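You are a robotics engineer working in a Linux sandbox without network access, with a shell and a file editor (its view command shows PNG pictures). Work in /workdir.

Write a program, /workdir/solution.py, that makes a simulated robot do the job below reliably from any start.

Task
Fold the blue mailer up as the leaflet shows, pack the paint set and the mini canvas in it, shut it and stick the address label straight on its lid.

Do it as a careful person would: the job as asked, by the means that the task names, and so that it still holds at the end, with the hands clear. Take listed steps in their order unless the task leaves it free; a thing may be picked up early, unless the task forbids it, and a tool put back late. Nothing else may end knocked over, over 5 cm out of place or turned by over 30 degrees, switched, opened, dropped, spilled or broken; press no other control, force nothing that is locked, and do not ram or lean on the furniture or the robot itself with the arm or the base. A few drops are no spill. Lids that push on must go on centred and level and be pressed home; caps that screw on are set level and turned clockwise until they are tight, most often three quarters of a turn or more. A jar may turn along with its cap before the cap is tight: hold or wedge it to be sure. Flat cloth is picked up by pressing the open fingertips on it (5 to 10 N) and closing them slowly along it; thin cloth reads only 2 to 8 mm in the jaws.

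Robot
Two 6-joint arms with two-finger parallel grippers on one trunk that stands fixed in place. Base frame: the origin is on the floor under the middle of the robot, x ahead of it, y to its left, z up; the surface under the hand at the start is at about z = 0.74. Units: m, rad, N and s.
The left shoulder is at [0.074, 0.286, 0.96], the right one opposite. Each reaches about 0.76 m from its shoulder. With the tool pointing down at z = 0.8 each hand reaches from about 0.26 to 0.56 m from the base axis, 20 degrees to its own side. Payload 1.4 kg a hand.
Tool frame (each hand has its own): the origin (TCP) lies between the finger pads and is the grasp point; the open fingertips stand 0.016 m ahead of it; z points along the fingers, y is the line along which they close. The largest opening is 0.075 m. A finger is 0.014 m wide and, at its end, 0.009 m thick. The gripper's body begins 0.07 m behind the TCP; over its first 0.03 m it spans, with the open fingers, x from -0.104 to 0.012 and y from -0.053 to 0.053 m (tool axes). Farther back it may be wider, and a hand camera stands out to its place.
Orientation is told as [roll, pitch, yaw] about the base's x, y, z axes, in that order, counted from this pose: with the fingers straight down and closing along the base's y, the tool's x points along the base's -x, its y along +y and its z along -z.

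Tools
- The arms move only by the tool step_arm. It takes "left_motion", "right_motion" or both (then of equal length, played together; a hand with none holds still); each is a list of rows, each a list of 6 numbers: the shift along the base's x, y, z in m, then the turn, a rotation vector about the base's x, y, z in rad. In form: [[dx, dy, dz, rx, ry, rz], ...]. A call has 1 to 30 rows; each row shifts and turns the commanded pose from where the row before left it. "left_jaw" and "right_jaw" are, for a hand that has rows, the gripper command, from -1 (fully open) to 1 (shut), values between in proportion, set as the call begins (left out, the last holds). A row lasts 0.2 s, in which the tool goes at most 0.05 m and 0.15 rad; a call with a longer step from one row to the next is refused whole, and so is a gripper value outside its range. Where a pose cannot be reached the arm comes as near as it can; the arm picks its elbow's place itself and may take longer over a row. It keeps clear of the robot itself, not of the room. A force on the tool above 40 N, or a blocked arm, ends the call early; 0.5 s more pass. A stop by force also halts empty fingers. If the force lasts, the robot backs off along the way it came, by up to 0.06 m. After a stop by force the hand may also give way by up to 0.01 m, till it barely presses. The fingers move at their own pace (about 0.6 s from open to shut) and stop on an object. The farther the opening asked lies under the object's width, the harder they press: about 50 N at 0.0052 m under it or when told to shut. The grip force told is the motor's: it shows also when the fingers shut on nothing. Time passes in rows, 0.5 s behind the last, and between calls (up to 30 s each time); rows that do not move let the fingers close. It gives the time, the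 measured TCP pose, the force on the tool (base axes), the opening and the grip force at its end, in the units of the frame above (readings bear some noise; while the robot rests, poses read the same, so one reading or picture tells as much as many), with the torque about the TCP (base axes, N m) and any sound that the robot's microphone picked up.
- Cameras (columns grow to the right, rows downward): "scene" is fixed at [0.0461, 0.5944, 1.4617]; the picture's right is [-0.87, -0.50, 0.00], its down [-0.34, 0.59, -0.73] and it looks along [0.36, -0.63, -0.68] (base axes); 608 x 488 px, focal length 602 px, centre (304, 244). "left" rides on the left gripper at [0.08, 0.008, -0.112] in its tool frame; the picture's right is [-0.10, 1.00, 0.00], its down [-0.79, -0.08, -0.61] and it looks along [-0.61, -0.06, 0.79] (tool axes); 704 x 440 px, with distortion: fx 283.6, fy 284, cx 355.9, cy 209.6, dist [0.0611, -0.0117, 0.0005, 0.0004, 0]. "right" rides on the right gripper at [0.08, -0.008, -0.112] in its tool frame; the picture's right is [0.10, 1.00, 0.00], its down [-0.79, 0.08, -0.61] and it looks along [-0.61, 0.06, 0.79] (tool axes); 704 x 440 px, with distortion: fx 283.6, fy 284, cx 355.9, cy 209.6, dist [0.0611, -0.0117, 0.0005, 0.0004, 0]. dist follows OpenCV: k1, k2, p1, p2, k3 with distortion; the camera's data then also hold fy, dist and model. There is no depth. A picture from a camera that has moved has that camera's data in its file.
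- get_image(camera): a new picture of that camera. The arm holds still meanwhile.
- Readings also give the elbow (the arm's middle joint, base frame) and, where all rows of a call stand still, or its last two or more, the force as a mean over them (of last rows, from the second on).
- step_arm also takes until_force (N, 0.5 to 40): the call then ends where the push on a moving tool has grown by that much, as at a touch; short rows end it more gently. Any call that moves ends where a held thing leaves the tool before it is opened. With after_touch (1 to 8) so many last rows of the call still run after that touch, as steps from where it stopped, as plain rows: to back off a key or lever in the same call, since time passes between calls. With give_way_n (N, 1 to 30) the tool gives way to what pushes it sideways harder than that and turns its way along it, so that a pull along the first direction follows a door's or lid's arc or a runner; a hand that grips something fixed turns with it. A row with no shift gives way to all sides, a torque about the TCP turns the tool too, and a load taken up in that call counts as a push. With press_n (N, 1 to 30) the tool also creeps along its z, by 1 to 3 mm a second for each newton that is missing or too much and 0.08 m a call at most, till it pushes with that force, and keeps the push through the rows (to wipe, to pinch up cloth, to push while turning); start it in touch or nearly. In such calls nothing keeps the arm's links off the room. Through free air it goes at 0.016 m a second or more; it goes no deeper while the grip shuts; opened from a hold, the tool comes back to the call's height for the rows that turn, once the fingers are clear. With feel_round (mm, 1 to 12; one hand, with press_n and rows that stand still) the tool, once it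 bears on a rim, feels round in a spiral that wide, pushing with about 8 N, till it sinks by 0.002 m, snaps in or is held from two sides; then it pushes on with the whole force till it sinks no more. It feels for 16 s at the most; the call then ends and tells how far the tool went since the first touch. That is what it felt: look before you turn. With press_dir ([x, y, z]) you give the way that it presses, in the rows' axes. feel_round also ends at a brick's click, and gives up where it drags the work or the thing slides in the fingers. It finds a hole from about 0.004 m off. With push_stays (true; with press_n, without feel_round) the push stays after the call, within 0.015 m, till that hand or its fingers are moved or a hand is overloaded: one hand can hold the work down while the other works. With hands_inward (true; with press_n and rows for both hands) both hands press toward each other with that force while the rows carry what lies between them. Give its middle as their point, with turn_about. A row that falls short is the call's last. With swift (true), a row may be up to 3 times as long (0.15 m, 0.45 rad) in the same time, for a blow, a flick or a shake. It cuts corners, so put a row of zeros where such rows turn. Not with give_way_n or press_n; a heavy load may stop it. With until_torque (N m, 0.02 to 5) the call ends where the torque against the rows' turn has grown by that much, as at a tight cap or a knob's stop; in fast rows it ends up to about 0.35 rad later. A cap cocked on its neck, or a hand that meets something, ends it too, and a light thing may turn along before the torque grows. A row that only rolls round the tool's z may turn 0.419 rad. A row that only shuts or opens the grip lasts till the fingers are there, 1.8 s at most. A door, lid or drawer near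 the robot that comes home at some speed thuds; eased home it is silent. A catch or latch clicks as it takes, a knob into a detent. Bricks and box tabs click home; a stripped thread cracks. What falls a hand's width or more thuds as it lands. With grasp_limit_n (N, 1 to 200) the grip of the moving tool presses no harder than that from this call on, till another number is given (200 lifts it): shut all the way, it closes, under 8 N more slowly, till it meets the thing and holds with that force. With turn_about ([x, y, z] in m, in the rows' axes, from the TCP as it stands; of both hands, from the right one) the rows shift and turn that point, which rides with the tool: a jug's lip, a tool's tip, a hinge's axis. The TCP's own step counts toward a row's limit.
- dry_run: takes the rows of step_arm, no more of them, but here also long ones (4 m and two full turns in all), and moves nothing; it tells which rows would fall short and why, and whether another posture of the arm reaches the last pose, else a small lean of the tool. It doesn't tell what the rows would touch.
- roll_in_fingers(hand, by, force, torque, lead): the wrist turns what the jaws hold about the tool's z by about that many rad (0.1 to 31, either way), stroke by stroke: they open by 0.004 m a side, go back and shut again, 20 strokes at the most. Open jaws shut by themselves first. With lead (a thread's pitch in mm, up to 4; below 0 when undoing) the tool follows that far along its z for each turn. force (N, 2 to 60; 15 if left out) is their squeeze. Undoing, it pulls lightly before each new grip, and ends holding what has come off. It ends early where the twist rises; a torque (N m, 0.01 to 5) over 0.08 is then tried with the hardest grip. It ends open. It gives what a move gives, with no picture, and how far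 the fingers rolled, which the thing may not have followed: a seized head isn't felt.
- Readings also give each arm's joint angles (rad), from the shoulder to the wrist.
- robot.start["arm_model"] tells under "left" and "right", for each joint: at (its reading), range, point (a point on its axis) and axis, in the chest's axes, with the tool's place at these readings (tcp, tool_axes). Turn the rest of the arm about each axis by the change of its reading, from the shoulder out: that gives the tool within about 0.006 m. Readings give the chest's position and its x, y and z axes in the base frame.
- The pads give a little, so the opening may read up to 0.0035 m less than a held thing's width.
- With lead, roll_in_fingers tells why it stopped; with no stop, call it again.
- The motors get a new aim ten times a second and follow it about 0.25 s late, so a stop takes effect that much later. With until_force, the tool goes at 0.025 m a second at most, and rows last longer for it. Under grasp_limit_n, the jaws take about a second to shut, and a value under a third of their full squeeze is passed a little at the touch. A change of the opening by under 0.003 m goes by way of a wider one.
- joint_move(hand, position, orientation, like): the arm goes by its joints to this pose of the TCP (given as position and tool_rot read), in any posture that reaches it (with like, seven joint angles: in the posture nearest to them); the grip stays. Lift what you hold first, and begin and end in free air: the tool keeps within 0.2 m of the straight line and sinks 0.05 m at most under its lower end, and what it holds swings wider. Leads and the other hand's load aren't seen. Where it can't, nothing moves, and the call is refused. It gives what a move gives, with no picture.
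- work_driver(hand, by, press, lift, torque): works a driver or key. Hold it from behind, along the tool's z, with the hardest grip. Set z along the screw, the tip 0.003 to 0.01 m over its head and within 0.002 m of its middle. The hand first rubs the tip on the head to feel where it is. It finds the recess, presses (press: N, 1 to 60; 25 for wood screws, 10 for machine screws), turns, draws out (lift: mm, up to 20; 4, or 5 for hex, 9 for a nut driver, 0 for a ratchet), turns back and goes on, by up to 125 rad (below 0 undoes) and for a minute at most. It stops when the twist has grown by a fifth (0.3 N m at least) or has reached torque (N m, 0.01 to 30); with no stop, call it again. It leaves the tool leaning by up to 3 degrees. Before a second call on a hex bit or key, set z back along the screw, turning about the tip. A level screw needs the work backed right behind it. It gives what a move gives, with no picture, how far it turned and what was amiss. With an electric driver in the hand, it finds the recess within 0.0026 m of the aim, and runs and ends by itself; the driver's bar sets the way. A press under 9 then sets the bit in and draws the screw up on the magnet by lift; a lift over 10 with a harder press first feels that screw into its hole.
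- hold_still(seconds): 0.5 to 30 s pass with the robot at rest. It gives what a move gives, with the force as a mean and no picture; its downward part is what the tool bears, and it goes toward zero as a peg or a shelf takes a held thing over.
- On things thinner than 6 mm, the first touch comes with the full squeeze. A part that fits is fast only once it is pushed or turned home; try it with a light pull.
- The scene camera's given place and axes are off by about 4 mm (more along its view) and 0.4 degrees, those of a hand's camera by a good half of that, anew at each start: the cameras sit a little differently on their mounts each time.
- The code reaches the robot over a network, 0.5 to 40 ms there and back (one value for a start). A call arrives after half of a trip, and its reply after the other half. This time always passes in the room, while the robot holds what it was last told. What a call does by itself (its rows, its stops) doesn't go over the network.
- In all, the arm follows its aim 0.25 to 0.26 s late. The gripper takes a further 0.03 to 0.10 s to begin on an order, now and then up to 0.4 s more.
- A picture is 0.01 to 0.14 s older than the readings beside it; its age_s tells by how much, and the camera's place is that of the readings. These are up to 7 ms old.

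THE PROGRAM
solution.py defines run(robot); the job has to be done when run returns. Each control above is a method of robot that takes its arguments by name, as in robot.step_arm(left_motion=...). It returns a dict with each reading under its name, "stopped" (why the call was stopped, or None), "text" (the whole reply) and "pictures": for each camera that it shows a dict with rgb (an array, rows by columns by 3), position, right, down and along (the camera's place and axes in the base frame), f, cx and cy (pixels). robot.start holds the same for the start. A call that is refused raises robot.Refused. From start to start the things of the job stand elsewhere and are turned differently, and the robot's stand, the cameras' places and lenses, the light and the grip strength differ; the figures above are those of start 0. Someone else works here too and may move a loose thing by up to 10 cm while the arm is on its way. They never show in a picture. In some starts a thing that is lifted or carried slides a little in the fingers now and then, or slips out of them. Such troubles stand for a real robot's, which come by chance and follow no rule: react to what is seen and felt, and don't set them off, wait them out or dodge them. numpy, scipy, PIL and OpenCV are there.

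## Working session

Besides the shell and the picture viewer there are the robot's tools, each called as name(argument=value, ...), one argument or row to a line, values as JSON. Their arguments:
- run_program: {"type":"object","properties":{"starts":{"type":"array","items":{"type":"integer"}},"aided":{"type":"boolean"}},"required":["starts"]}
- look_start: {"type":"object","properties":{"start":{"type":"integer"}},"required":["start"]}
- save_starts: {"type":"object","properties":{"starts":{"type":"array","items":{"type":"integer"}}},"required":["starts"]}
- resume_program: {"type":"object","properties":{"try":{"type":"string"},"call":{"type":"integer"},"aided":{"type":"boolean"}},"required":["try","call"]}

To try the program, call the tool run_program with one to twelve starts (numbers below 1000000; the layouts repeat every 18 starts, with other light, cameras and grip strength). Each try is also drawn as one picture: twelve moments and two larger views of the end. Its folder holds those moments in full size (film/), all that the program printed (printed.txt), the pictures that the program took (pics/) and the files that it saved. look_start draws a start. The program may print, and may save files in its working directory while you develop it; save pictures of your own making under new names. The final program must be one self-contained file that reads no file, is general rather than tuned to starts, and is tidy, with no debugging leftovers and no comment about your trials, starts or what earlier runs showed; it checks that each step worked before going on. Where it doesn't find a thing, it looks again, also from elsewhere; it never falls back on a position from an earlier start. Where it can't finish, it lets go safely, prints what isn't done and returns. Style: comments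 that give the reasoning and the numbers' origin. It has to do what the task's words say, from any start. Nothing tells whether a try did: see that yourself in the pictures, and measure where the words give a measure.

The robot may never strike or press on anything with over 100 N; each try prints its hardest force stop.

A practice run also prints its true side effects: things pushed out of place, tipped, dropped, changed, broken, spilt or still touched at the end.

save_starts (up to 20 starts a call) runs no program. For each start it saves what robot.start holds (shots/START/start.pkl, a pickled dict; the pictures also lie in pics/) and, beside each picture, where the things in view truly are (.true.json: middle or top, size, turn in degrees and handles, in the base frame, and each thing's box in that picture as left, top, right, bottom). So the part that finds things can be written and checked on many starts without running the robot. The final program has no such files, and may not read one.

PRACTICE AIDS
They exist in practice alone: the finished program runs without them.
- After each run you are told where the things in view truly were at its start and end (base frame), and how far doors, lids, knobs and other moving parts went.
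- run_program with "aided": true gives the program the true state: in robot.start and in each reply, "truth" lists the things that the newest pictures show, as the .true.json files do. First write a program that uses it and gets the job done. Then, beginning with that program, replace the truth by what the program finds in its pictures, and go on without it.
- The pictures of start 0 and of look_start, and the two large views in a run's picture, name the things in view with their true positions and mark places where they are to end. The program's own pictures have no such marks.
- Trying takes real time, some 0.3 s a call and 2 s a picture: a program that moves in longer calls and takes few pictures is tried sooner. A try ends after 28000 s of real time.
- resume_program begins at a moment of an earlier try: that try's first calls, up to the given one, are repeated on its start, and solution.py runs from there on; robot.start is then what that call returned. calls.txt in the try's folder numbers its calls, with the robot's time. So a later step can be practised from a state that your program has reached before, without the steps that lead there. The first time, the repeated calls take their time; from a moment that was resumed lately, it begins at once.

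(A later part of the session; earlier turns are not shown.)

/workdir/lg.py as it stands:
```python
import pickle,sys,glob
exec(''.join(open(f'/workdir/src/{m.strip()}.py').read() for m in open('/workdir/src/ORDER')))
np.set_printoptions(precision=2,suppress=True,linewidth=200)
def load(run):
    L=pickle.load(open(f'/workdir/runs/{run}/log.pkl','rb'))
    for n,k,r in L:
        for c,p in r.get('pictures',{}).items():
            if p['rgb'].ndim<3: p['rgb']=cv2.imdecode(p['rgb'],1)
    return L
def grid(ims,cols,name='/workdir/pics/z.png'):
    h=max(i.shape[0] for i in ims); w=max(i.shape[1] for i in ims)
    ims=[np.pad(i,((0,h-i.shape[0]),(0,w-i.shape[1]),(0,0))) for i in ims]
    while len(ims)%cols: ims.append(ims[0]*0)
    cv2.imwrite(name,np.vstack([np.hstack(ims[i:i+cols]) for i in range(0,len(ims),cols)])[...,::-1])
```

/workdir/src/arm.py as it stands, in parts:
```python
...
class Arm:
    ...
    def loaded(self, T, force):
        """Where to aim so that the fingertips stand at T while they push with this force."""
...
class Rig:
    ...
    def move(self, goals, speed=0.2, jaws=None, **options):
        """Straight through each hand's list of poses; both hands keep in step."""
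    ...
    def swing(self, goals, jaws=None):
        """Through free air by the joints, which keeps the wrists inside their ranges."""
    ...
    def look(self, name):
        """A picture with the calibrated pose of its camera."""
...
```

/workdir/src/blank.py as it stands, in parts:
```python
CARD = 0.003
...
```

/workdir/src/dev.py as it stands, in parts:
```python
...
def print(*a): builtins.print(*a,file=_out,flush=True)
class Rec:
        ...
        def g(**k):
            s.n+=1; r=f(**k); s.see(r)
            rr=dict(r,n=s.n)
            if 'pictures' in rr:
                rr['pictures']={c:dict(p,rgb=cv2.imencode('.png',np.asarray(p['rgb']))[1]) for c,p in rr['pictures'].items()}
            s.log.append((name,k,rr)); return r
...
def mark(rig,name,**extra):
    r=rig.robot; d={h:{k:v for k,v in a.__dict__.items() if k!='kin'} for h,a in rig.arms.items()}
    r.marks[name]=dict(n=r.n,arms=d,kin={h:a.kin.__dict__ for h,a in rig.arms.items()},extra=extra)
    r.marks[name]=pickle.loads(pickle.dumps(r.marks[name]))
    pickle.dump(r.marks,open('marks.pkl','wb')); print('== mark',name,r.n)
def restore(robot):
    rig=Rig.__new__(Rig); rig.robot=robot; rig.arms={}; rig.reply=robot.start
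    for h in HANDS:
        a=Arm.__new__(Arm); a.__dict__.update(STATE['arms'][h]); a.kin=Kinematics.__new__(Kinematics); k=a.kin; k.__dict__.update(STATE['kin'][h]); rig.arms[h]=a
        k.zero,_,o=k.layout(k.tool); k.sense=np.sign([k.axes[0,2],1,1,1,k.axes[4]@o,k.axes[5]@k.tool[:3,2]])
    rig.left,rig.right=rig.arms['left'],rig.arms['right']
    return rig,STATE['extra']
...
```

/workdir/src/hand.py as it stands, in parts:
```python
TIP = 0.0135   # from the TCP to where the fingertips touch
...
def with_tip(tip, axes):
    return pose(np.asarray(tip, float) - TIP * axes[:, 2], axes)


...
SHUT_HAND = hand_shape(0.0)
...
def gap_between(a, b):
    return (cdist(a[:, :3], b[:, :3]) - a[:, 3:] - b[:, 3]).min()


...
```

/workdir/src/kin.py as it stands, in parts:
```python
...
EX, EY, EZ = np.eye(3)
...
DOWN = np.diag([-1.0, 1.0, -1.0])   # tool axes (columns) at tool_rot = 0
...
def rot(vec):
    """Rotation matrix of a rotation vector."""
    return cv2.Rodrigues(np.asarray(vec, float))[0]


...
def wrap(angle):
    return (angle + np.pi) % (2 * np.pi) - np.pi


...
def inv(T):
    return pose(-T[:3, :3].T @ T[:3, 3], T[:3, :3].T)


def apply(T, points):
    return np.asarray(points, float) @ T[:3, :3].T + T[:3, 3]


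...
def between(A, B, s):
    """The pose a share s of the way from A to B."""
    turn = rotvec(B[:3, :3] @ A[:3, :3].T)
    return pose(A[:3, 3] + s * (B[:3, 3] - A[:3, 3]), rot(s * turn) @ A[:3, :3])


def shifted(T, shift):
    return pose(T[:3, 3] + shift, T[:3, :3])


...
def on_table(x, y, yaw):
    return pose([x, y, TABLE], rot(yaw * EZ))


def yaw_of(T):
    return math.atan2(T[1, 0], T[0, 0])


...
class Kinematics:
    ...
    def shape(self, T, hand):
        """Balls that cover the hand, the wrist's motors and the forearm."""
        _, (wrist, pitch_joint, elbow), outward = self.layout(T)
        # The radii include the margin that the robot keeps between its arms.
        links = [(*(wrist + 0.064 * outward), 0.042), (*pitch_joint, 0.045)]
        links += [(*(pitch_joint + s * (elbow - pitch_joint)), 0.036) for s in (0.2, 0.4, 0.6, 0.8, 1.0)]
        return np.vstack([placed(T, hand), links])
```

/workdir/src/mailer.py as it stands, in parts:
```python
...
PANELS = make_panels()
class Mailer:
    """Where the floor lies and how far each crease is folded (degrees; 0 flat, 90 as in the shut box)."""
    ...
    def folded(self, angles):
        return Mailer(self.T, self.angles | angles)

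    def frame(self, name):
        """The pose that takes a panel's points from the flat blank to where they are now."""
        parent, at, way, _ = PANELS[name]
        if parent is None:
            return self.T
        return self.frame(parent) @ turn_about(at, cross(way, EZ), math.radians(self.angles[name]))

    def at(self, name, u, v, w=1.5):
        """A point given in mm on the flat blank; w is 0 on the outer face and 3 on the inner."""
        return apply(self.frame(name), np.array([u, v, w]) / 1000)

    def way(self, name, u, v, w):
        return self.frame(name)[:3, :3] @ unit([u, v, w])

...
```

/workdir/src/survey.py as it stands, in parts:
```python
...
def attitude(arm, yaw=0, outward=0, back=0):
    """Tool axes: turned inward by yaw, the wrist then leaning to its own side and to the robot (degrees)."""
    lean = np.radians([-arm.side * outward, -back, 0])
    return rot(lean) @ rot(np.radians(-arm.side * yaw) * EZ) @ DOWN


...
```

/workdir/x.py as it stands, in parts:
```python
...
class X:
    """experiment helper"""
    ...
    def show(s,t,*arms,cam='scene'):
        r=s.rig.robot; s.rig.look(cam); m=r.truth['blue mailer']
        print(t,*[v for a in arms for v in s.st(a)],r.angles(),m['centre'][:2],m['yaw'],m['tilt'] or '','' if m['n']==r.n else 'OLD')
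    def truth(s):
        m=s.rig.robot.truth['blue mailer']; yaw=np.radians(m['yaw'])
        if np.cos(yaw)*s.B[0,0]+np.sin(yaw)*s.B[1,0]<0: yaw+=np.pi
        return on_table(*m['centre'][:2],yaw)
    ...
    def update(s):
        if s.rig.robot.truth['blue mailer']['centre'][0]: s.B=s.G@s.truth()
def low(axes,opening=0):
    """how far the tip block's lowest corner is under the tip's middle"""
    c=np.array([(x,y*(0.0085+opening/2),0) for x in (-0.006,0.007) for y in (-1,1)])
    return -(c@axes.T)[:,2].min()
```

```bash
cd /workdir; cat old/e16.py old/e17.py old/e14.py| head -150; ./o 023 | head -40
```

```text
def main(robot):
    rig,ex=restore(robot); L,R=rig.left,rig.right
    x=X(rig,ex['B']); bt,show=x.bt,x.show
    A=lambda: print('   ',ang(robot,'right outer wall','right wall top','right inner wall'))
    rig.move({R:[R.aim]*2}); sync(R); show('start'); A(); x.update()
    H=lambda z: bt((20,0,z),(0.55,0,-1),-EX)
    def P(u,z,l): l=np.radians(l); return bt((u,22,z),(-np.sin(l),-0.25*np.sin(l),-np.cos(l)),-EX)
    rig.move({R:[P(235,70,20),P(230,20,35),P(225,5,35)]},jaws={R:0})
    rig.move({L:[H(80),H(-4)]},jaws={L:0})
    def Q(t,r=100,l=None): s=np.radians(t); return P(88+r*np.cos(s),3+r*np.sin(s),max(20,35-t/4))
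    rig.move({R:[P(200,5,35)]*2},speed=0.05); show('under',R); A()
    for a,wait,r in ((45,0,100),(45,15,100),(75,0,100),(75,15,100),(95,0,90),(110,0,80),(120,0,60),(135,0,50)):
        path=[Q(t,r if t>50 else 100) for t in list(np.arange(15,a,15))+[a]]
        rig.move({R:path+[path[-1]]*2},speed=0.15)
        if wait: robot.hold_still(seconds=wait)
        show((a,wait),R); A()
        rig.move({R:path[::-1]},speed=0.15); show('off'); A()
    mark(rig,'b',B=x.B)
    robot.hold_still(seconds=30); show('late'); A()
def main(robot):
    rig,ex=restore(robot); L,R=rig.left,rig.right
    x=X(rig,ex['B']); bt,show=x.bt,x.show
    def A(): print('   ',ang(robot,'right outer wall','right wall top','right inner wall'),[l for l in rig.reply['text'].splitlines()[1:] if not l.startswith(('left','right','chest','stops'))])
    H=lambda z: bt((-35,0,z),(0.45,0,-1),-EX)
    rig.move({R:[R.aim]*2,L:[shifted(L.aim,[0,0,0.03]),H(20),H(-3)]}); sync(R); show('start'); A(); x.update()
    def P(u,z,w): return bt((88+u+w/2,0,z),(0,0,-1),-EX)   # u: inner finger's inner face, from the crease
    rig.move({R:[bt((215,20,60),(-0.3,0,-1),-EX),bt((205,10,95),(0,0,-1),-EX)]})
    rig.move({R:[P(62,95,75)]},jaws={R:0.075})
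    for u,z,w in ((20,100,75),(-20,92,75),(-45,72,75),(-50,55,68),(-45,40,55),(-38,30,44),(-28,22,32),(-18,18,20),(-12,18,12),(-8,18,0)):
        rig.move({R:[P(u,z,w)]*2},jaws={R:w/1000},speed=0.06); show((u,z,w,rig.reply['right_gripper_force']),R); A()
    rig.look('left')
    rig.grip({R:0.04}); show('open',R); A()
    rig.move({R:[shifted(R.aim,[0,0,0.08])]*2}); sync(R); show('off'); A()
    rig.look('left'); rig.look('right')
    mark(rig,'b',B=x.B)
def main(robot):
    rig,ex=restore(robot); L,R=rig.left,rig.right
    x=X(rig,ex['B']); bt,show=x.bt,x.show
    fw=lambda: robot.truth.get('blue mailer front wall',{'now':0})['now']
    H=lambda z: bt((50,20,z),(-0.55,0,-1),-EX)
    rig.move({L:[shifted(L.aim,[0,0,0.04])]*3}); L.command,L.aim=L.reading,L.now(); show('start',L); x.update()
    def P(t,r=48): t=np.radians(t); return bt((-30,-49-r*np.cos(t)-8,1.5+r*np.sin(t)),(0.45,0,-1),EY)
    rig.move({L:[shifted(P(0,75),[0,0,0.07]),P(3,68)]},jaws={L:0})
    rig.move({R:[H(80),H(-5)]},jaws={R:0})
    for a,wait in ((60,0),(60,15),(90,0),(90,15),(105,0),(120,0),(135,0),(150,0),(165,0)):
        path=[P(3,68),P(5,56),P(15,50)]+[P(t) for t in np.arange(30,a+1,15)]
        rig.move({L:path+[path[-1]]*2},speed=0.1)
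        if wait: robot.hold_still(seconds=wait)
        show((a,wait),L,R); print('   ',fw())
        if 0<fw()<30: return
        rig.move({L:path[::-1]},speed=0.1); show('off'); print('   ',fw())
    mark(rig,'b',B=x.B)
    robot.hold_still(seconds=30); show('late'); print('   ',fw())
## runs/023_start7
down [181.82  20.28   0.81] [-1.7 -0.5] [ 4.8  2.2 26.9] 74.3 rwt=1 [0.362, -0.031, 0.742] -110.0 0 
('shut', 7.3) [181.37  18.6    0.39] [-1.8 -0.8] [ 2.3  2.8 24.7] 66.9 rwt=1 [0.36, -0.032, 0.742] -110.0 0 
10 [180.    18.74   7.32] [10.1 -1.4] [ 3.9  3.4 25.4] 65.1 riw=8 rwt=7 [0.36, -0.032, 0.742] -110.0 0 
    [-0.2, 7.1, 8.2]
20 [178.4   18.17  12.88] [19.7 -1.3] [-0.2  3.  25.5] 64.1 riw=14 rwt=13 [0.36, -0.032, 0.742] -110.0 0 
    [-0.2, 12.8, 14.0]
30 [175.51  18.56  18.46] [28.9 -0.9] [-4.   3.9 27. ] 63.0 riw=25 rwt=14 [0.36, -0.032, 0.742] -110.0 0 
    [-0.2, 13.9, 25.3]
40 [177.46  17.85  24.43] [38.5 -1.1] [-6.6  3.9 16.3] 56.1 riw=43 rwt=9 [0.354, -0.035, 0.742] -109.0 0 
    [-0.2, 9.1, 43.0]
off riw=17 [0.357, -0.033, 0.742] -110.0 0 
    [0.0, 0.3, 16.6]
== mark a 17
Traceback (most recent call last):
  File "solution.py", line 400, in run
    try: main(rec)
         ~~~~^^^^^
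  File "solution.py", line 460, in main
    rig.move({R:[P(235,70,20),P(230,20,45),P(225,5,45)]},jaws={R:0})
    ~~~~~~~~^^^^^^^^^^^^^^^^^^^^^^^^^^^^^^^^^^^^^^^^^^^^^^^^^^^^^^^^
  File "solution.py", line 278, in move
    return self.play(paths, jaws, **options)
           ~~~~~~~~~^^^^^^^^^^^^^^^^^^^^^^^^
  File "solution.py", line 264, in play
    raise Trouble(next(l for l in reply["text"].splitlines() if "out of reach" in l))
<run_path>.Trouble: right hand out of reach, approached as far as the arm can: row 11 (row 11: the arm would meet the robot's body; short by 0.004 m and 0.035 rad)
```

```bash
cd /workdir; cat old/e15.py old/e13.py old/e12.py | head -90; ./o 020 | head -30;  ./o 019 | head -30
```

```text
def main(robot):
    rig=Rig(robot); L,R=rig.left,rig.right
    for h,a in rig.arms.items(): a.fix=np.array(FX[h]); a.aim=a.now()
    B=B7.copy(); B[2,3]=0.74
    x=X(rig,B); bt,show=x.bt,x.show
    A=lambda: print('   ',ang(robot,'right outer wall','right wall top','right inner wall'))
    rig.move({L:pose([0.26,0.3,1.0],DOWN)})
    def S(a,z,w=70,u=146):
        t=np.radians(a); y=np.array([-np.cos(t),0,-np.sin(t)]); zz=np.array([np.sin(t),0,-np.cos(t)])
        return bt(np.array([u,22,z])-y*w/2,zz,y)
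    rig.move({R:S(-1.5,40)},jaws={R:0.075})
    rig.move({R:[S(-1.5,15,72),S(-1.5,-6,72)]},speed=0.05); show('down',R)
    rig.play({R:[R.aim]*9},{R:0},grasp_limit_n=10); show(('shut',rig.reply['right_gripper_force']),R)
    w=R.opening*1000
    for a in (10,20,30,40):
        rig.move({R:[S(a,-6-a*0.2,w)]},speed=0.03); show(a,R); A()
    rig.grip({R:0.075},grasp_limit_n=200)
    rig.move({R:[shifted(R.aim,[0,0,0.04])]*2}); sync(R); show('off'); x.update(); A()
    mark(rig,'a',B=x.B)
    H=lambda z: bt((20,0,z),(0.55,0,-1),-EX)
    def P(u,z,l): l=np.radians(l); return bt((u,0,z),(-np.sin(l),0,-np.cos(l)),-EX)
    rig.move({R:[P(235,70,20),P(230,20,45),P(225,5,45)]},jaws={R:0})
    rig.move({L:[H(80),H(-4)]},jaws={L:0})
    def Q(t,r=105,l=None): s=np.radians(t); return P(88+r*np.cos(s),3+r*np.sin(s),max(20,45-t/2))
    rig.move({R:[P(200,5,45)]*2},speed=0.05); show('under',R); A()
    for a,wait in ((45,0),(45,15),(75,0),(75,15),(95,0),(110,0)):
        path=[Q(t) for t in list(np.arange(15,a,15))+[a]]
        rig.move({R:path+[path[-1]]*2},speed=0.15)
        if wait: robot.hold_still(seconds=wait)
        show((a,wait),R); A()
        rig.move({R:path[::-1]},speed=0.15); show('off'); A()
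    mark(rig,'b',B=x.B)
    robot.hold_still(seconds=30); show('late'); A()
def main(robot):
    rig=Rig(robot); L,R=rig.left,rig.right
    for h,a in rig.arms.items(): a.fix=np.array(FX[h]); a.aim=a.now()
    B=B7.copy(); B[2,3]=0.74
    x=X(rig,B); bt,show=x.bt,x.show
    rig.move({R:pose([0.26,-0.42,1.0],DOWN)})
    def S(a,z,w=70,d=9,u=-35):
        """inner fingertip d mm inside the crease; a>0 raises the outer finger"""
        t=np.radians(a); y=np.array([0,np.cos(t),-np.sin(t)]); zz=np.array([0,-np.sin(t),-np.cos(t)])
        return bt(np.array([u,-49+d,z])-y*w/2,zz,y)
    fw=lambda: robot.truth.get('blue mailer front wall',{'now':0 if robot.n<5 else 35})['now']
    rig.move({L:S(-1.5,40)},jaws={L:0.075})
    for k in range(6):
        d=9 if fw()<20 else 16
        rig.move({L:[S(-1.5,15,72,d),S(-1.5,-9,72,d)]},speed=0.05); show('down',L)
        rig.play({L:[L.aim]*9},{L:0},grasp_limit_n=11); show(('shut',rig.reply['left_gripper_force']),L)
        w=L.opening*1000
        for a in ((7,14) if k==0 else (7,14,20)):
            rig.move({L:[S(a,-9-a*0.2,w,d)]},speed=0.02); show(a,L); print('   ',fw())
        rig.grip({L:0.075},grasp_limit_n=200)
        rig.move({L:shifted(L.aim,[0,0,0.025])}); show('off'); x.update(); print('   ',fw())
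        if fw()>30: break
    mark(rig,'a',B=x.B)
    if fw()<20: return
    H=lambda z: bt((45,25,z),(-0.5,0,-1),-EX)
    rig.move({L:[S(-1.5,50,72,9)]})
    def P(t,r=48): t=np.radians(t); return bt((-35,-49-r*np.cos(t)-8,1.5+r*np.sin(t)),(0.3,0,-1),EY)
    rig.move({L:[shifted(P(0,75),[0,0,0.07]),P(8,70)]},jaws={L:0})
    rig.move({R:[H(80),H(-4)]},jaws={R:0})
    for a,wait in ((60,0),(90,0),(90,10),(105,0),(120,0),(135,0),(150,0),(165,0)):
        path=[P(8,65)]+[P(t) for t in np.arange(30,a+1,15)]
        rig.move({L:path+[path[-1]]*2},speed=0.1)
        if wait: robot.hold_still(seconds=wait)
        show(a,L,R); print('   ',fw())
        rig.move({L:path[::-1]},speed=0.1); show('off'); print('   ',fw())
    mark(rig,'b',B=x.B)
def main(robot):
    rig=Rig(robot); L,R=rig.left,rig.right
    for h,a in rig.arms.items(): a.fix=np.array(FX[h]); a.aim=a.now()
    B=B7.copy(); B[2,3]=0.74
    x=X(rig,B); bt,show=x.bt,x.show
    rig.move({R:pose([0.26,-0.42,1.0],DOWN)})
    def S(a,z,w=70,u=-35):
        """inner fingertip 9 mm inside the crease; a>0 raises the outer finger"""
        t=np.radians(a); y=np.array([0,np.cos(t),-np.sin(t)]); zz=np.array([0,-np.sin(t),-np.cos(t)])
        return bt(np.array([u,-40,z])-y*w/2,zz,y)
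    for lim,dz in ((10,-7),(14,-9),(7,-7)):
        rig.move({L:S(-1.5,40)},jaws={L:0.075})
        rig.move({L:[S(-1.5,dz)]*3},speed=0.05); show('down',L)
        rig.play({L:[L.aim]*8},{L:0},grasp_limit_n=lim); show(('shut',lim,rig.reply['left_gripper_force']),L)
        for a in (5,10,15,20,25,30,35,40):
            rig.move({L:[S(a,dz,68)]*2},speed=0.05); show(a,L)
            if a>5 and 'fw' not in robot.angles(): break
        rig.look('left')
        rig.grip({L:0.075},grasp_limit_n=200)
        rig.move({L:shifted(L.aim,[0,0,0.05])}); show('off'); x.update()
        if 'fw' in robot.angles(): break
## runs/020_start7
down [-36.58 -76.66   0.46] [-0.5  1.6] [ 3.1  3.3 22.1] 74.6  [0.362, -0.031, 0.742] -110.0 0 
('shut', 9.7) [-37.4  -77.48   0.27] [-0.8  1.5] [ 2.7 -2.2 23.2] 65.9  [0.36, -0.03, 0.741] -110.0 0 
7 [-37.42 -76.07   5.08] [-1.6 -6.9] [ 2.7 -6.  21.1] 65.5 fw=10 [0.36, -0.03, 0.741] -110.0 0 
    9.7
14 [-37.75 -75.11   9.38] [ -1.5 -14.1] [ 3.8 -4.  22.5] 63.8 fw=18 [0.36, -0.03, 0.741] -110.0 0 
    18.1
off fw=3 [0.36, -0.03, 0.742] -110.0 0 
    2.7
down [-36.54 -76.46  -0.35] [-0.6  1.2] [ 2.4 -3.1 27.8] 74.6 fw=3 [0.36, -0.03, 0.741] -110.0 0 
('shut', 0.0) [-36.12 -74.97   2.07] [-0.7  1.5] [ 2.3 -2.7 28. ] 72.0 fw=3 [0.359, -0.029, 0.741] -110.0 0 
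7 [-36.73 -74.87   4.36] [-1.1 -6.1] [ 6.  -5.6 24.8] 71.2 fw=3 [0.359, -0.029, 0.741] -110.0 0 
    2.7
14 [-37.31 -75.13   8.36] [ -1.5 -13.5] [ 4.1 -1.6 24. ] 71.2 fw=3 [0.36, -0.029, 0.741] -110.0 0 
    2.7
20 [-37.01 -73.8   12.65] [ -1.5 -19.3] [ 4.1 -0.4 24.9] 71.2 fw=3 [0.36, -0.029, 0.741] -110.0 0 
    2.7
off fw=3 [0.359, -0.029, 0.742] -110.0 0 
    2.7
down [-36.25 -77.27  -0.44] [-0.7  1.3] [ 2.2 -2.  27.2] 74.7 fw=3 [0.359, -0.029, 0.741] -110.0 0 
('shut', 8.8) [-36.85 -76.79  -0.12] [-1.3  1.4] [ 2.5 -2.8 26.2] 65.0 fw=3 [0.358, -0.028, 0.741] -110.0 0 
7 [-37.69 -76.3    4.77] [-1.4 -7.5] [ 4.7 -2.2 24.4] 63.9 fw=13 [0.358, -0.028, 0.741] -110.0 0 
    13.0
14 [-37.89 -75.43   8.38] [ -1.4 -14.5] [ 5.  -2.6 24.9] 63.6 fw=21 [0.358, -0.028, 0.741] -110.0 0 
    21.1
20 [-37.92 -74.22  11.56] [ -1.2 -20.2] [ 3.7 -1.  24.5] 62.6 fw=28 [0.358, -0.028, 0.741] -110.0 0 
    28.0
off fw=9 [0.359, -0.026, 0.741] -110.0 0 
    8.7
down [-38.22 -77.93  -0.52] [-0.5  1.2] [ 2.1 -2.1 26.5] 74.5 fw=9 [0.359, -0.026, 0.741] -110.0 0 
## runs/019_start7
down [-35.23 -76.32   0.75] [-0.   1.6] [ 2.  -0.6 20.4] 74.8  [0.362, -0.031, 0.741] -110.0 0 
('shut', 5.9) [-35.55 -75.87   0.65] [-0.3  1.6] [ 1.7 -3.2 18.9] 67.3  [0.36, -0.03, 0.741] -110.0 0 
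rocked [-35.89 -69.42  11.52] [ -0.6 -19.1] [ 2.6  1.5 16.4] 50.0  [0.358, -0.029, 0.741] -110.0 0 
off  [0.36, -0.027, 0.742] -110.0 0 
down [-35.72 -75.19   0.27] [-0.6  1.3] [-0.2 -2.9 22. ] 74.5  [0.36, -0.027, 0.741] -110.0 0 
('shut', 6.8) [-35.97 -75.22   0.28] [-0.9  1.5] [ 1.1 -3.3 21. ] 67.4  [0.359, -0.027, 0.741] -110.0 0 
rocked [-36.55 -68.26  11.43] [ -1.  -18.7] [ 2.1  1.1 15.7] 50.5  [0.357, -0.026, 0.741] -110.0 0 
off  [0.357, -0.026, 0.742] -110.0 0 
down [-35.99 -75.49   0.27] [-0.3  1.4] [ 0.7 -4.8 21.2] 74.8  [0.357, -0.026, 0.741] -110.0 0 
('shut', 6.6) [-36.17 -75.41   0.28] [-0.6  1.5] [ 1.8 -2.9 19.8] 67.3 fw=1 [0.356, -0.025, 0.741] -110.0 0 
rocked [-36.49 -66.4    9.83] [ -1.  -18.5] [ 1.6  2.3 15.4] 39.8 fw=5 [0.353, -0.023, 0.741] -110.0 0 
off fw=5 [0.353, -0.023, 0.741] -111.0 0 
== mark a 29
down [-36.53 -52.91  19.15] [ -0.4 -23.2] [-1.1 -2.5 13.2] 74.7 fw=5 [0.354, -0.023, 0.741] -111.0 0 
(55, 0.1) [-36.65 -48.78  16.47] [ -0.7 -24.4] [ 0.3 -4.4 10.6] 54.2 fw=5 [0.35, -0.022, 0.741] -111.0 0 
off fw=5 [0.35, -0.021, 0.741] -111.0 0 
(45, 0.3) [-36.1  -47.39  14.78] [ -0.5 -24.8] [ 0.1 -4.5 10.4] 45.1 fw=5 [0.346, -0.019, 0.741] -111.0 0 
off fw=5 [0.346, -0.019, 0.741] -111.0 0 
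(35, 0.0) [-35.77 -46.11  13.11] [ -0.3 -25.5] [-0.3 -5.3  9. ] 34.7 fw=5 [0.341, -0.017, 0.741] -110.0 0 
off fw=5 [0.341, -0.017, 0.741] -110.0 0 
(28, 0.0) [-36.69 -43.96  11.42] [ -0.  -25.9] [4.  3.5 8.5] 27.5 fw=5 [0.337, -0.014, 0.741] -110.0 0 
off fw=5 [0.337, -0.014, 0.741] -110.0 0 
(28, 0.1) [-35.63 -44.95  11.64] [ -0.2 -26. ] [ 0.4 -6.1  9.3] 28.1 fw=5 [0.334, -0.012, 0.741] -110.0 0 
off fw=5 [0.334, -0.012, 0.741] -110.0 0 
(22, 0.1) [-36.06 -43.86  10.67] [  0.4 -26.5] [ 0.3 -8.3  7.6] 21.9 fw=5 [0.331, -0.01, 0.741] -110.0 0 
off fw=5 [0.332, -0.009, 0.741] -110.0 0 
(16, 0.1) [-36.29 -41.04   9.08] [  0.2 -26.5] [4.9 3.2 7. ] 15.9 fw=5 [0.331, -0.007, 0.741] -110.0 0 
off fw=5 [0.331, -0.007, 0.741] -110.0 0 
(12, 0.0) [-37.34 -39.35   8.28] [  0.  -26.4] [-0.5 -8.   5.5] 11.4 fw=5 [0.331, -0.005, 0.741] -110.0 0 
```

```bash
cd /workdir; cat >> src/hand.py <<'E'


# The four long edges of the shut fingers, up to 0.04 m from their tips.
FINGER_EDGES = np.array([(x, side * (0.0085 + 0.19 * d), TIP - d) for d in np.arange(0, 0.04, 0.001)
                         for x in (0.007, -0.006 - 0.9 * max(0, d - 0.002)) for side in (-1, 1)])
E
cat >> src/mailer.py <<'E'

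    def touching(self, name, u, v, axes, face=-1):
        """The tool pose with the shut fingers at (u, v) and just on a panel's outer (-1) or inner (1) face."""
        F = self.frame(name)
        T = with_tip(self.at(name, u, v, 1.5 + 1.5 * face), axes)
        p = apply(inv(F) @ T, FINGER_EDGES)
        outline = PANELS[name][3]
        over = ((p[:, :2] >= outline.min(0)) & (p[:, :2] <= outline.max(0))).all(1)
        depth = (CARD / 2 - face * (p[over, 2] - CARD / 2)).max()
        return shifted(T, face * depth * F[:3, 2])


def crease_moment(length, angle, most=0):
    """What a crease pushes back with (N m) at this angle, when it has been folded that far or to most before."""
    # Measured: the card keeps 0.565 of every degree beyond 13, and springs with 3 N m a radian and metre.
    return 3.0 * length * math.radians(angle - 0.565 * max(0, max(angle, most) - 13))
E
cat >> x.py <<'E'
def short(n):
    w=n[12:].split(); s={'left':-1,'right':1}.get(w[0])
    k=' '.join(w[1:] if s else w); k={'front wall':'front','back wall':'back','tuck flap':'tuck','lid wing':'wing','outer wall':'outer','wall top':'top','inner wall':'inner'}.get(k,k)
    return (k,s) if s else k
def true_angles(robot): return {short(n):t['now'] for n,t in robot.truth.items() if 'now' in t}
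def room(rig,goals,hand=None):
    n=max(len(g) for g in goals.values()); o=[]
    for k in range(n):
        P={a:g[min(k,len(g)-1)] for a,g in goals.items()}
        r=[a.room(T) for a,T in P.items()]
        if len(P)==2: r.append(gap_between(*[a.kin.shape(T,SHUT_HAND) for a,T in P.items()]))
        o.append(r)
    return (np.min(o,0)*1000).round()
E
cat > e25.py <<'E'
def main(robot):
    rig,ex=restore(robot); L,R=rig.left,rig.right
    x=X(rig,ex['B']); x.G=ex['G']
    def cage(target,depth,speed,**opt):
        B0=x.B; g={}; pre={}
        for a,p,d in ((L,(-0.074,0.198),(-.6,.8)),(R,(0.131,-0.050),(.707,-.707))):
            def path(A): return [with_tip(apply(between(B0,target,s),[*(np.array(p)+out*np.array(d)),low(A)-depth/1000]),A) for s,out in [(0,0.024)]+[(s,0.003) for s in np.linspace(0,1,7)]+[(1,0.022)]]
            for k in [(0,0,0),(0,0,8),(0,8,15),(45,0,0),(-45,0,0),(0,15,25)]:
                P=path(attitude(a,*k))
                if min(a.room(T) for T in P)>0.015: break
            else: print('none',a.hand)
            g[a]=P
        rig.swing({a:shifted(g[a][0],0.05*EZ) for a in g},jaws={L:0,R:0})
        rig.move({a:shifted(g[a][0],0.012*EZ) for a in g}); rig.move({a:g[a][:2] for a in g},speed=0.05)
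        s=rig.move({a:g[a][2:-1] for a in g},speed=speed,**opt)
        rig.move({a:[shifted(g[a][-1],0.006*EZ),shifted(g[a][-1],0.05*EZ)] for a in g}); rig.look('scene'); x.update()
        print('err',(x.B[:2,3]-target[:2,3])*1000,round(np.degrees(wrap(yaw_of(x.B)-yaw_of(target))),1))
    cage(on_table(0.335,-0.04,0),1.5,0.06)
    mark(rig,'a',B=x.B,G=x.G); print(x.B[:2,3],np.degrees(yaw_of(x.B)))
    exec(open.__doc__ and '')
    front(rig,x)
def front(rig,x):
    L,R=rig.left,rig.right; robot=rig.robot
    M=Mailer(x.B); B=x.B[:3,:3]
    def ax(lean): return B@rot(np.radians(lean)*EX)@DOWN    # lean>0: body toward -v
    H=M.touching('floor',0,40,ax(-35),1)
    rig.swing({L:shifted(H,0.05*EZ),R:with_tip(M.at('front',30,-130,50),ax(0))})
    rig.move({L:[shifted(H,0.008*EZ),L.loaded(H,-16*EZ)],R:[with_tip(M.at('front',30,-125,10),ax(0)),with_tip(M.at('front',30,-125,-1),ax(0))]},speed=0.08)
    x.show('down',L,R)
    def edge(t,lean,F=7):
        m=M.folded({'front':t}); A=ax(lean)
        T=with_tip(m.at('front',30,-108.2,-0.5)-0.0085*A[:,1]-(0.002*t/30)*EZ,A)
        return R.loaded(T,F*m.way('front',0,1,0)+crease_moment(0.17,t)/0.059*m.way('front',0,0,1))
    def face(t,lean,r=46):
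        m=M.folded({'front':t})
        return R.loaded(m.touching('front',30,-49-r,ax(lean)),crease_moment(0.17,t)/r*1000*m.way('front',0,0,1))
    rig.move({R:[edge(0,0)]*2},speed=0.03); x.show('press',L,R)
    for t,l in ((10,0),(20,0),(30,10),(40,25)):
        rig.move({R:[edge(t,l)]},speed=0.04); x.show(t,R)
    if true_angles(robot)['front']<20: return
    for t,l in ((55,35),(70,35),(90,35),(110,35),(125,30),(140,25),(155,20),(170,20),(180,20)):
        s=rig.move({R:[face(t,l)]},speed=0.08); x.show((t,s),R)
        if s: break
    rig.move({R:[face(t,l) for t,l in ((150,20),(120,30),(90,35),(70,35))]},speed=0.1); x.show('off',R)
    rig.move({a:shifted(a.aim,0.08*EZ) for a in (L,R)}); x.show('up'); x.update()
    mark(rig,'b',B=x.B,G=x.G)
E
sed -i '/exec(open/d' e25.py; ./b e25 027_start10 cal
```

```text
resume 027_start10 61
```

resume_program(
  try="027_start10",
  call=61,
  aided=true,
)

```text
start 10: the program ran to its end; ended at 83 s after 4 calls; force stops 0; side effects: post mailer right front ear is still touched; post mailer right side is still touched; picture: runs/031_start10/film.png
truly, at the start (base frame, m): blue mailer middle [0.41, -0.138, 0.742], turned -11.0 degrees; paint set middle [0.496, -0.4, 0.749], turned 36.0 degrees; blue mailer inside top [0.411, -0.134, 0.743], turned -11.0 degrees; mini canvas middle [0.255, -0.41, 0.748], turned 147.0 degrees; address label middle [0.353, 0.245, 0.815], turned -90.0 degrees; blue mailer left back ear middle [0.32, -0.042, 0.742], turned to -0.0 degrees (shut 90.0, open 0.0); blue mailer left front ear middle [0.291, -0.193, 0.742], turned to -0.0 degrees (shut 90.0, open 0.0); blue mailer left lid wing middle [0.343, 0.033, 0.742], turned to -0.0 degrees (shut 90.0,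 open 0.0); blue mailer left wall top middle [0.262, -0.109, 0.742], turned to -0.0 degrees (shut 90.0, open 0.0); blue mailer left inner wall middle [0.23, -0.103, 0.742], turned to -0.0 degrees (shut 90.0, open 0.0); blue mailer left outer wall middle [0.294, -0.116, 0.742], turned to -0.0 degrees (shut 90.0, open 0.0); blue mailer front wall middle [0.395, -0.215, 0.742], turned to -0.0 degrees (shut 90.0, open 0.0); blue mailer back wall middle [0.425, -0.061, 0.742], turned to -0.0 degrees (shut 90.0, open 0.0); blue mailer lid middle [0.44, 0.014, 0.742], turned to -0.0 degrees (shut 90.0, open 0.0); blue mailer tuck flap middle [0.454, 0.086, 0.742], turned to 0.0 degrees (shut 90.0, open 0.0); blue mailer right front ear middle [0.499, -0.234, 0.742], turned to -0.0 degrees (shut 90.0, open 0.0)
truly, at the end (base frame, m): blue mailer middle [0.381, -0.097, 0.742], turned -5.0 degrees; paint set middle [0.496, -0.4, 0.749], turned 36.0 degrees; blue mailer inside top [0.381, -0.093, 0.743], turned -5.0 degrees; mini canvas middle [0.255, -0.41, 0.748], turned 147.0 degrees; address label middle [0.353, 0.245, 0.815], turned -90.0 degrees; blue mailer right front ear middle [0.48, -0.183, 0.742], turned to -0.0 degrees (shut 90.0, open 0.0); blue mailer left lid wing middle [0.296, 0.066, 0.742], turned to 0.0 degrees (shut 90.0, open 0.0); blue mailer right outer wall middle [0.499, -0.107, 0.742], turned to -0.0 degrees (shut 90.0, open 0.0); blue mailer right wall top middle [0.531, -0.11, 0.742], turned to 0.0 degrees (shut 90.0, open 0.0); blue mailer right inner wall middle [0.563, -0.113, 0.742], turned to 0.0 degrees (shut 90.0, open 0.0); blue mailer tuck flap middle [0.4, 0.131, 0.741], turned to 0.0 degrees (shut 90.0, open 0.0); blue mailer lid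 middle [0.394, 0.058, 0.742], turned to 0.0 degrees (shut 90.0, open 0.0); blue mailer left back ear middle [0.282, -0.011, 0.742], turned to 0.0 degrees (shut 90.0, open 0.0); blue mailer front wall middle [0.374, -0.175, 0.742], turned to 0.0 degrees (shut 90.0, open 0.0); blue mailer right back ear middle [0.493, -0.029, 0.742], turned to 0.0 degrees (shut 90.0, open 0.0); blue mailer back wall middle [0.388, -0.019, 0.742], turned to -0.0 degrees (shut 90.0, open 0.0)
truly, parts that move: blue mailer left back ear turns from 90 (shut) to 0 (open) degrees: -0 at the start, -0 to -0 on the way, 0 at the end; blue mailer left front ear turns from 90 (shut) to 0 (open) degrees: -0 at the start, -0 to -0 on the way, -0 at the end; blue mailer left lid wing turns from 90 (shut) to 0 (open) degrees: -0 at the start, -0 to -0 on the way, 0 at the end; blue mailer left wall top turns from 90 (shut) to 0 (open) degrees: -0 at the start, -0 to -0 on the way, -0 at the end; blue mailer left inner wall turns from 90 (shut) to 0 (open) degrees: -0 at the start, -0 to -0 on the way, -0 at the end; blue mailer left outer wall turns from 90 (shut) to 0 (open) degrees: -0 at the start, -0 to -0 on the way, -0 at the end; blue mailer front wall turns from 90 (shut) to 0 (open) degrees: -0 at the start, -0 to -0 on the way, 0 at the end; blue mailer back wall turns from 90 (shut) to 0 (open) degrees: -0 at the start, -0 to -0 on the way, -0 at the end
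EXC
```

```bash
cd /workdir; ./o
```

```text
## runs/031_start10
none left
Traceback (most recent call last):
  File "solution.py", line 820, in run
    try: main(rec)
         ~~~~^^^^^
  File "solution.py", line 879, in main
    cage(on_table(0.335,-0.04,0),1.5,0.06)
    ~~~~^^^^^^^^^^^^^^^^^^^^^^^^^^^^^^^^^^
  File "solution.py", line 876, in cage
    s=rig.move({a:g[a][2:-1] for a in g},speed=speed,**opt)
  File "solution.py", line 424, in move
    return self.play(paths, jaws, **options)
           ~~~~~~~~~^^^^^^^^^^^^^^^^^^^^^^^^
  File "solution.py", line 410, in play
    raise Trouble(next(l for l in reply["text"].splitlines() if "out of reach" in l))
<run_path>.Trouble: left hand out of reach, approached as far as the arm can: row 10 (row 10: the arm would meet the robot's body; short by 0.012 m and 0.0 rad)
```

```bash
cd /workdir; sed -i 's/for k in \[(0,0,0),(0,0,8),/for k in [(0,0,0),(0,0,-12),(90,0,0),(0,0,8),/' e25.py; ./b e25 027_start10 cal
```

```text
resume 027_start10 61
```

resume_program(
  try="027_start10",
  call=61,
  aided=true,
)

```text
start 10: the program ran to its end; ended at 97 s after 19 calls; force stops 1, the hardest at 40 N; side effects: post mailer is still touched; post mailer front is still touched; post mailer back is still touched; picture: runs/032_start10/film.png
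truly, at the start (base frame, m): blue mailer middle [0.41, -0.138, 0.742], turned -11.0 degrees; paint set middle [0.496, -0.4, 0.749], turned 36.0 degrees; blue mailer inside top [0.411, -0.134, 0.743], turned -11.0 degrees; mini canvas middle [0.255, -0.41, 0.748], turned 147.0 degrees; address label middle [0.353, 0.245, 0.815], turned -90.0 degrees; blue mailer left back ear middle [0.32, -0.042, 0.742], turned to -0.0 degrees (shut 90.0, open 0.0); blue mailer left front ear middle [0.291, -0.193, 0.742], turned to -0.0 degrees (shut 90.0, open 0.0); blue mailer left lid wing middle [0.343, 0.033, 0.742], turned to -0.0 degrees (shut 90.0, open 0.0); blue mailer left wall top middle [0.262, -0.109, 0.742], turned to -0.0 degrees (shut 90.0, open 0.0); blue mailer left inner wall middle [0.23, -0.103, 0.742], turned to -0.0 degrees (shut 90.0, open 0.0); blue mailer left outer wall middle [0.294, -0.116, 0.742], turned to -0.0 degrees (shut 90.0, open 0.0); blue mailer front wall middle [0.395, -0.215, 0.742], turned to -0.0 degrees (shut 90.0, open 0.0); blue mailer back wall middle [0.425, -0.061, 0.742], turned to -0.0 degrees (shut 90.0, open 0.0); blue mailer lid middle [0.44, 0.014, 0.742], turned to -0.0 degrees (shut 90.0, open 0.0); blue mailer tuck flap middle [0.454, 0.086, 0.742], turned to 0.0 degrees (shut 90.0, open 0.0); blue mailer right front ear middle [0.499, -0.234, 0.742], turned to -0.0 degrees (shut 90.0, open 0.0)
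truly, at the end (base frame, m): blue mailer middle [0.343, -0.057, 0.748], turned 0.0 degrees; paint set middle [0.496, -0.4, 0.749], turned 36.0 degrees; blue mailer inside top [0.343, -0.053, 0.749], turned 0.0 degrees; mini canvas middle [0.255, -0.41, 0.748], turned 147.0 degrees; address label middle [0.342, 0.27, 0.815], turned -102.0 degrees; blue mailer back wall middle [0.343, 0.021, 0.741], turned to 7.9 degrees (shut 90.0, open 0.0); blue mailer front wall middle [0.342, -0.134, 0.763], turned to 7.8 degrees (shut 90.0, open 0.0); blue mailer right front ear middle [0.449, -0.133, 0.763], turned to 1.3 degrees (shut 90.0, open 0.0); blue mailer lid middle [0.343, 0.098, 0.742], turned to 0.1 degrees (shut 90.0, open 0.0); blue mailer right back ear middle [0.449, 0.019, 0.741], turned to 0.1 degrees (shut 90.0, open 0.0); blue mailer left back ear middle [0.237, 0.02, 0.741], turned to 0.1 degrees (shut 90.0, open 0.0); blue mailer right outer wall middle [0.461, -0.058, 0.749], turned to 1.2 degrees (shut 90.0, open 0.0); blue mailer left outer wall middle [0.225, -0.056, 0.749], turned to 1.2 degrees (shut 90.0, open 0.0); blue mailer right lid wing middle [0.442, 0.097, 0.742], turned to 0.0 degrees (shut 90.0, open 0.0); blue mailer left lid wing middle [0.245, 0.098, 0.742], turned to 0.1 degrees (shut 90.0, open 0.0); blue mailer right wall top middle [0.494, -0.058, 0.75], turned to 0.1 degrees (shut 90.0, open 0.0)
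truly, parts that move: blue mailer left back ear turns from 90 (shut) to 0 (open) degrees: -0 at the start, -0 to 0.1 on the way, 0.1 at the end; blue mailer left front ear turns from 90 (shut) to 0 (open) degrees: -0 at the start, -0 to 0.3 on the way, 0.3 at the end; blue mailer left lid wing turns from 90 (shut) to 0 (open) degrees: -0 at the start, -0 to 0.1 on the way, 0.1 at the end; blue mailer left wall top turns from 90 (shut) to 0 (open) degrees: -0 at the start, -0 to -0 on the way, -0 at the end; blue mailer left inner wall turns from 90 (shut) to 0 (open) degrees: -0 at the start, -0 to -0 on the way, -0 at the end; blue mailer left outer wall turns from 90 (shut) to 0 (open) degrees: -0 at the start, -0 to 1.2 on the way, 1.2 at the end; blue mailer front wall turns from 90 (shut) to 0 (open) degrees: -0 at the start, -0 to 7.8 on the way, 7.8 at the end; blue mailer back wall turns from 90 (shut) to 0 (open) degrees: -0 at the start, -0.1 to 8 on the way, 7.9 at the end
```

```bash
cd /workdir; ./o
```

```text
## runs/032_start10
err [ 10.99 -14.79] 0.3
== mark a 67
[ 0.35 -0.05] 0.2597366510242702
down [ 1.9 46.4 -2.5] [-0.  7. 29.] 0.2 [  26.6 -123.9    1.1] [-2. -1.  3.] 0.0 rfe=1 [0.343, -0.058] 0.0  
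press [ 1.9 46.3 -2.3] [ 0.  6. 29.] 0.2 [  27.2 -110.3    1.6] [ -3. -11.   0.] 0.0 rfe=1 [0.343, -0.058] 0.0  
10 [  27.6 -110.3    7.9] [ 2. -7. -2.] 0.0 bw=2 fw=1 rfe=1 [0.343, -0.058] 0.0 2 
20 [  27.6 -108.7   18.4] [  1. -10.  -2.] 0.0 bw=5 fw=3 low=1 rfe=1 row=1 [0.343, -0.057] 0.0 5 
30 [  27.1 -107.9   24.5] [-2. -9.  0.] 0.0 bw=7 fw=5 low=1 rfe=1 row=1 [0.343, -0.057] 0.0 7 
40 [  26.7 -106.5   28.4] [  4. -11.   2.] 0.0 bw=8 fw=8 low=1 rfe=1 row=1 [0.343, -0.057] 0.0 8 
```

```bash
cd /workdir; ./o 027 | head -20; ls runs/032_start10/pics runs/032_start10/film; grep -n "step_arm" runs/032_start10/calls.txt | tail -8 | cut -c1-200
```

```text
## runs/027_start10
cal  [0.41, -0.138] -11.0  
== mark cal 61
(-0.06, 0.05) 0 10 0.05 25 0 0 z [-1.81 -1.42] [6. 8.] fing [-50.85  47.66] blank [-41.92  44.11] 2.0 [ 4. -0.  2.] [ 7. -4.  9.]
(0.0, -0.05) 0 5 0.05 25 0 0 z [-1.04 -0.63] [2. 5.] fing [  0.25 -45.15] blank [ -1.85 -32.01] 0.0 [-4.  5.  2.] [0. 2. 1.]
(0.0, 0.05) 0 18 0.05 25 0 0 z [-3.31 -2.61] [10. 16.] fing [-0.25 15.06] blank [-1.07 15.  ] 0.0 [-2.  2.  1.] [0. 0. 3.]
(0.0, -0.05) 0 10 0.15 25 0 0 z [-2.56 -2.56] [ 6. 15.] fing [ -0.65 -38.27] blank [ -1.86 -31.01] 0.0 [-4.  9. 12.] [1. 5. 3.]
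(0.0, 0.05) 0 10 0.015 25 0 0 z [-2.46 -2.43] [ 7. 16.] fing [0.23 5.41] blank [-0.17  5.86] -1.0 [-4.  3.  2.] [ 0. -3.  5.]
(0, 0) 0.7 10 0.05 25 0 0 z [-2.2 -1.7] [ 6. 13.] fing [-0.34 -3.61] blank [-2.54 -2.26] 11.0 [6. 1. 5.] [-7. -1.  7.]
(0, 0) -0.7 10 0.05 0 0 0 z [-1.43 -0.57] [ 6. 13.] fing [13.47  1.45] blank [-3.13  0.99] -1.0 [-9.  4.  3.] [11. -4. 19.]
Traceback (most recent call last):
  File "solution.py", line 677, in run
    try: main(rec)
         ~~~~^^^^^
  File "solution.py", line 738, in main
    drag((0,0),0.7,10,0.05,lean=0,back=20)
    ~~~~^^^^^^^^^^^^^^^^^^^^^^^^^^^^^^^^^^
  File "solution.py", line 724, in drag
    rig.move({a:shifted(g[a][0],0.012*EZ) for a in g}); rig.move({a:[g[a][0]]*2 for a in g},speed=0.05)
                                                        ~~~~~~~~^^^^^^^^^^^^^^^^^^^^^^^^^^^^^^^^^^^^^^^
runs/032_start10/film:
00_72s.png
01_75s.png
02_80s.png
03_85s.png
04_90s.png
05_90s.png
06_93s.png
07_94s.png
08_95s.png
09_96s.png
10_97s.png
11_97s.png

runs/032_start10/pics:
074_scene.json
074_scene.png
081_scene.json
081_scene.png
085_scene.json
085_scene.png
087_scene.json
087_scene.png
089_scene.json
089_scene.png
091_scene.json
091_scene.png
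093_scene.json
093_scene.png
095_scene.json
095_scene.png
66:66 85.0 s step_arm
68:68 88.3 s step_arm
69:69 90.3 s step_arm
71:71 92.5 s step_arm
73:73 93.6 s step_arm
75:75 94.6 s step_arm
77:77 96.0 s step_arm
79:79 97.4 s step_arm
```

View /workdir/runs/032_start10/film.png

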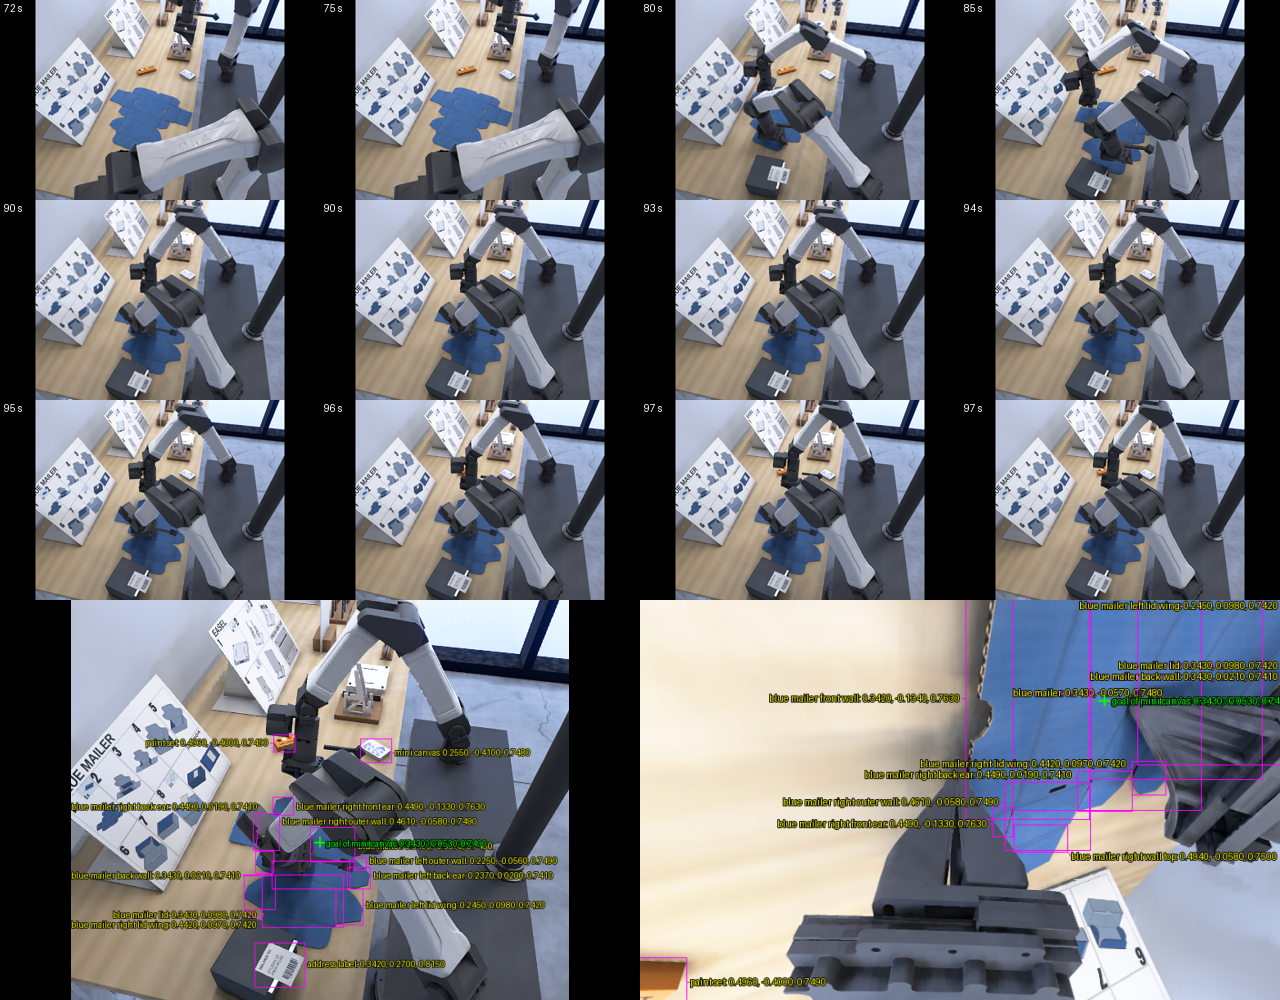

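```bash
cd /workdir; python3 - <<'E'
from lg import *
L=load('032_start10')
for n,k,r in L[1:11]:
    if n=='step_arm':
        print(r['n'],r['stopped'],{a:(len(v),np.sum(v,0).round(3)) for a,v in k.items() if 'motion' in a}); print('   ',r['left_position'],r['left_tool_rot'],r['left_ft_force'])
E
```

```text
62 None {'left_motion': (12, array([ 0.12, -0.33, -0.17, -0.05,  0.21,  0.02])), 'right_motion': (12, array([ 0.29,  0.19, -0.18,  0.01,  0.05,  1.57]))}
    [0.3649, 0.0884, 0.808] [-0.038, 0.201, 0.024] [-1.4, 1.1, 0.7]
63 None {'left_motion': (1, array([-0.  , -0.  , -0.04, -0.  , -0.  ,  0.  ])), 'right_motion': (1, array([-0.  ,  0.  , -0.04,  0.  , -0.  , -0.  ]))}
    [0.3644, 0.0881, 0.771] [-0.04, 0.197, 0.024] [-0.9, 1.1, 2.6]
64 None {'left_motion': (5, array([ 0.01, -0.02, -0.01, -0.  ,  0.  , -0.  ])), 'right_motion': (5, array([-0.01,  0.02, -0.01, -0.  , -0.  ,  0.  ]))}
    [0.3725, 0.0717, 0.7583] [-0.031, 0.206, 0.023] [-5.9, 4.0, 1.8]
65 stopped in row 14 (left hand): the force on the tool passed its limit at 40 N (the readings are from after the stop); the commanded pose is now the measured one {'left_motion': (15, array([-0.12,  0.08,  0.  ,  0.  , -0.  ,  0.  ])), 'right_motion': (15, array([-0.07,  0.12,  0.  , -0.01, -0.01,  0.  ]))}
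    [0.2973, 0.13, 0.758] [-0.046, 0.15, 0.009] [3.2, -0.5, -0.5]
66 None {'left_motion': (4, array([-0.05,  0.04,  0.05,  0.  ,  0.05,  0.02])), 'right_motion': (4, array([-0.02,  0.04,  0.05,  0.09,  0.07, -0.02]))}
    [0.2489, 0.163, 0.8054] [-0.065, 0.197, 0.029] [0.3, -0.4, -1.8]
68 None {'left_motion': (12, array([ 0.1 , -0.18,  0.01, -0.61, -0.22,  0.05])), 'right_motion': (12, array([-0.11, -0.08,  0.  , -0.06, -0.03, -1.56]))}
    [0.3474, -0.0142, 0.8198] [-0.677, 0.002, 0.035] [-3.0, 1.9, 1.9]
69 None {'left_motion': (7, array([-0.  ,  0.03, -0.09,  0.19, -0.02,  0.04])), 'right_motion': (7, array([-0.  ,  0.01, -0.05, -0.  , -0.  ,  0.  ]))}
    [0.3435, -0.0088, 0.7604] [-0.643, 0.007, 0.049] [-0.1, 6.8, 29.3]
71 None {'right_motion': (8, array([ 0.  ,  0.04,  0.  ,  0.12,  0.  , -0.02]))}
    [0.3435, -0.0088, 0.7606] [-0.644, 0.009, 0.05] [0.0, 5.9, 28.9]
```

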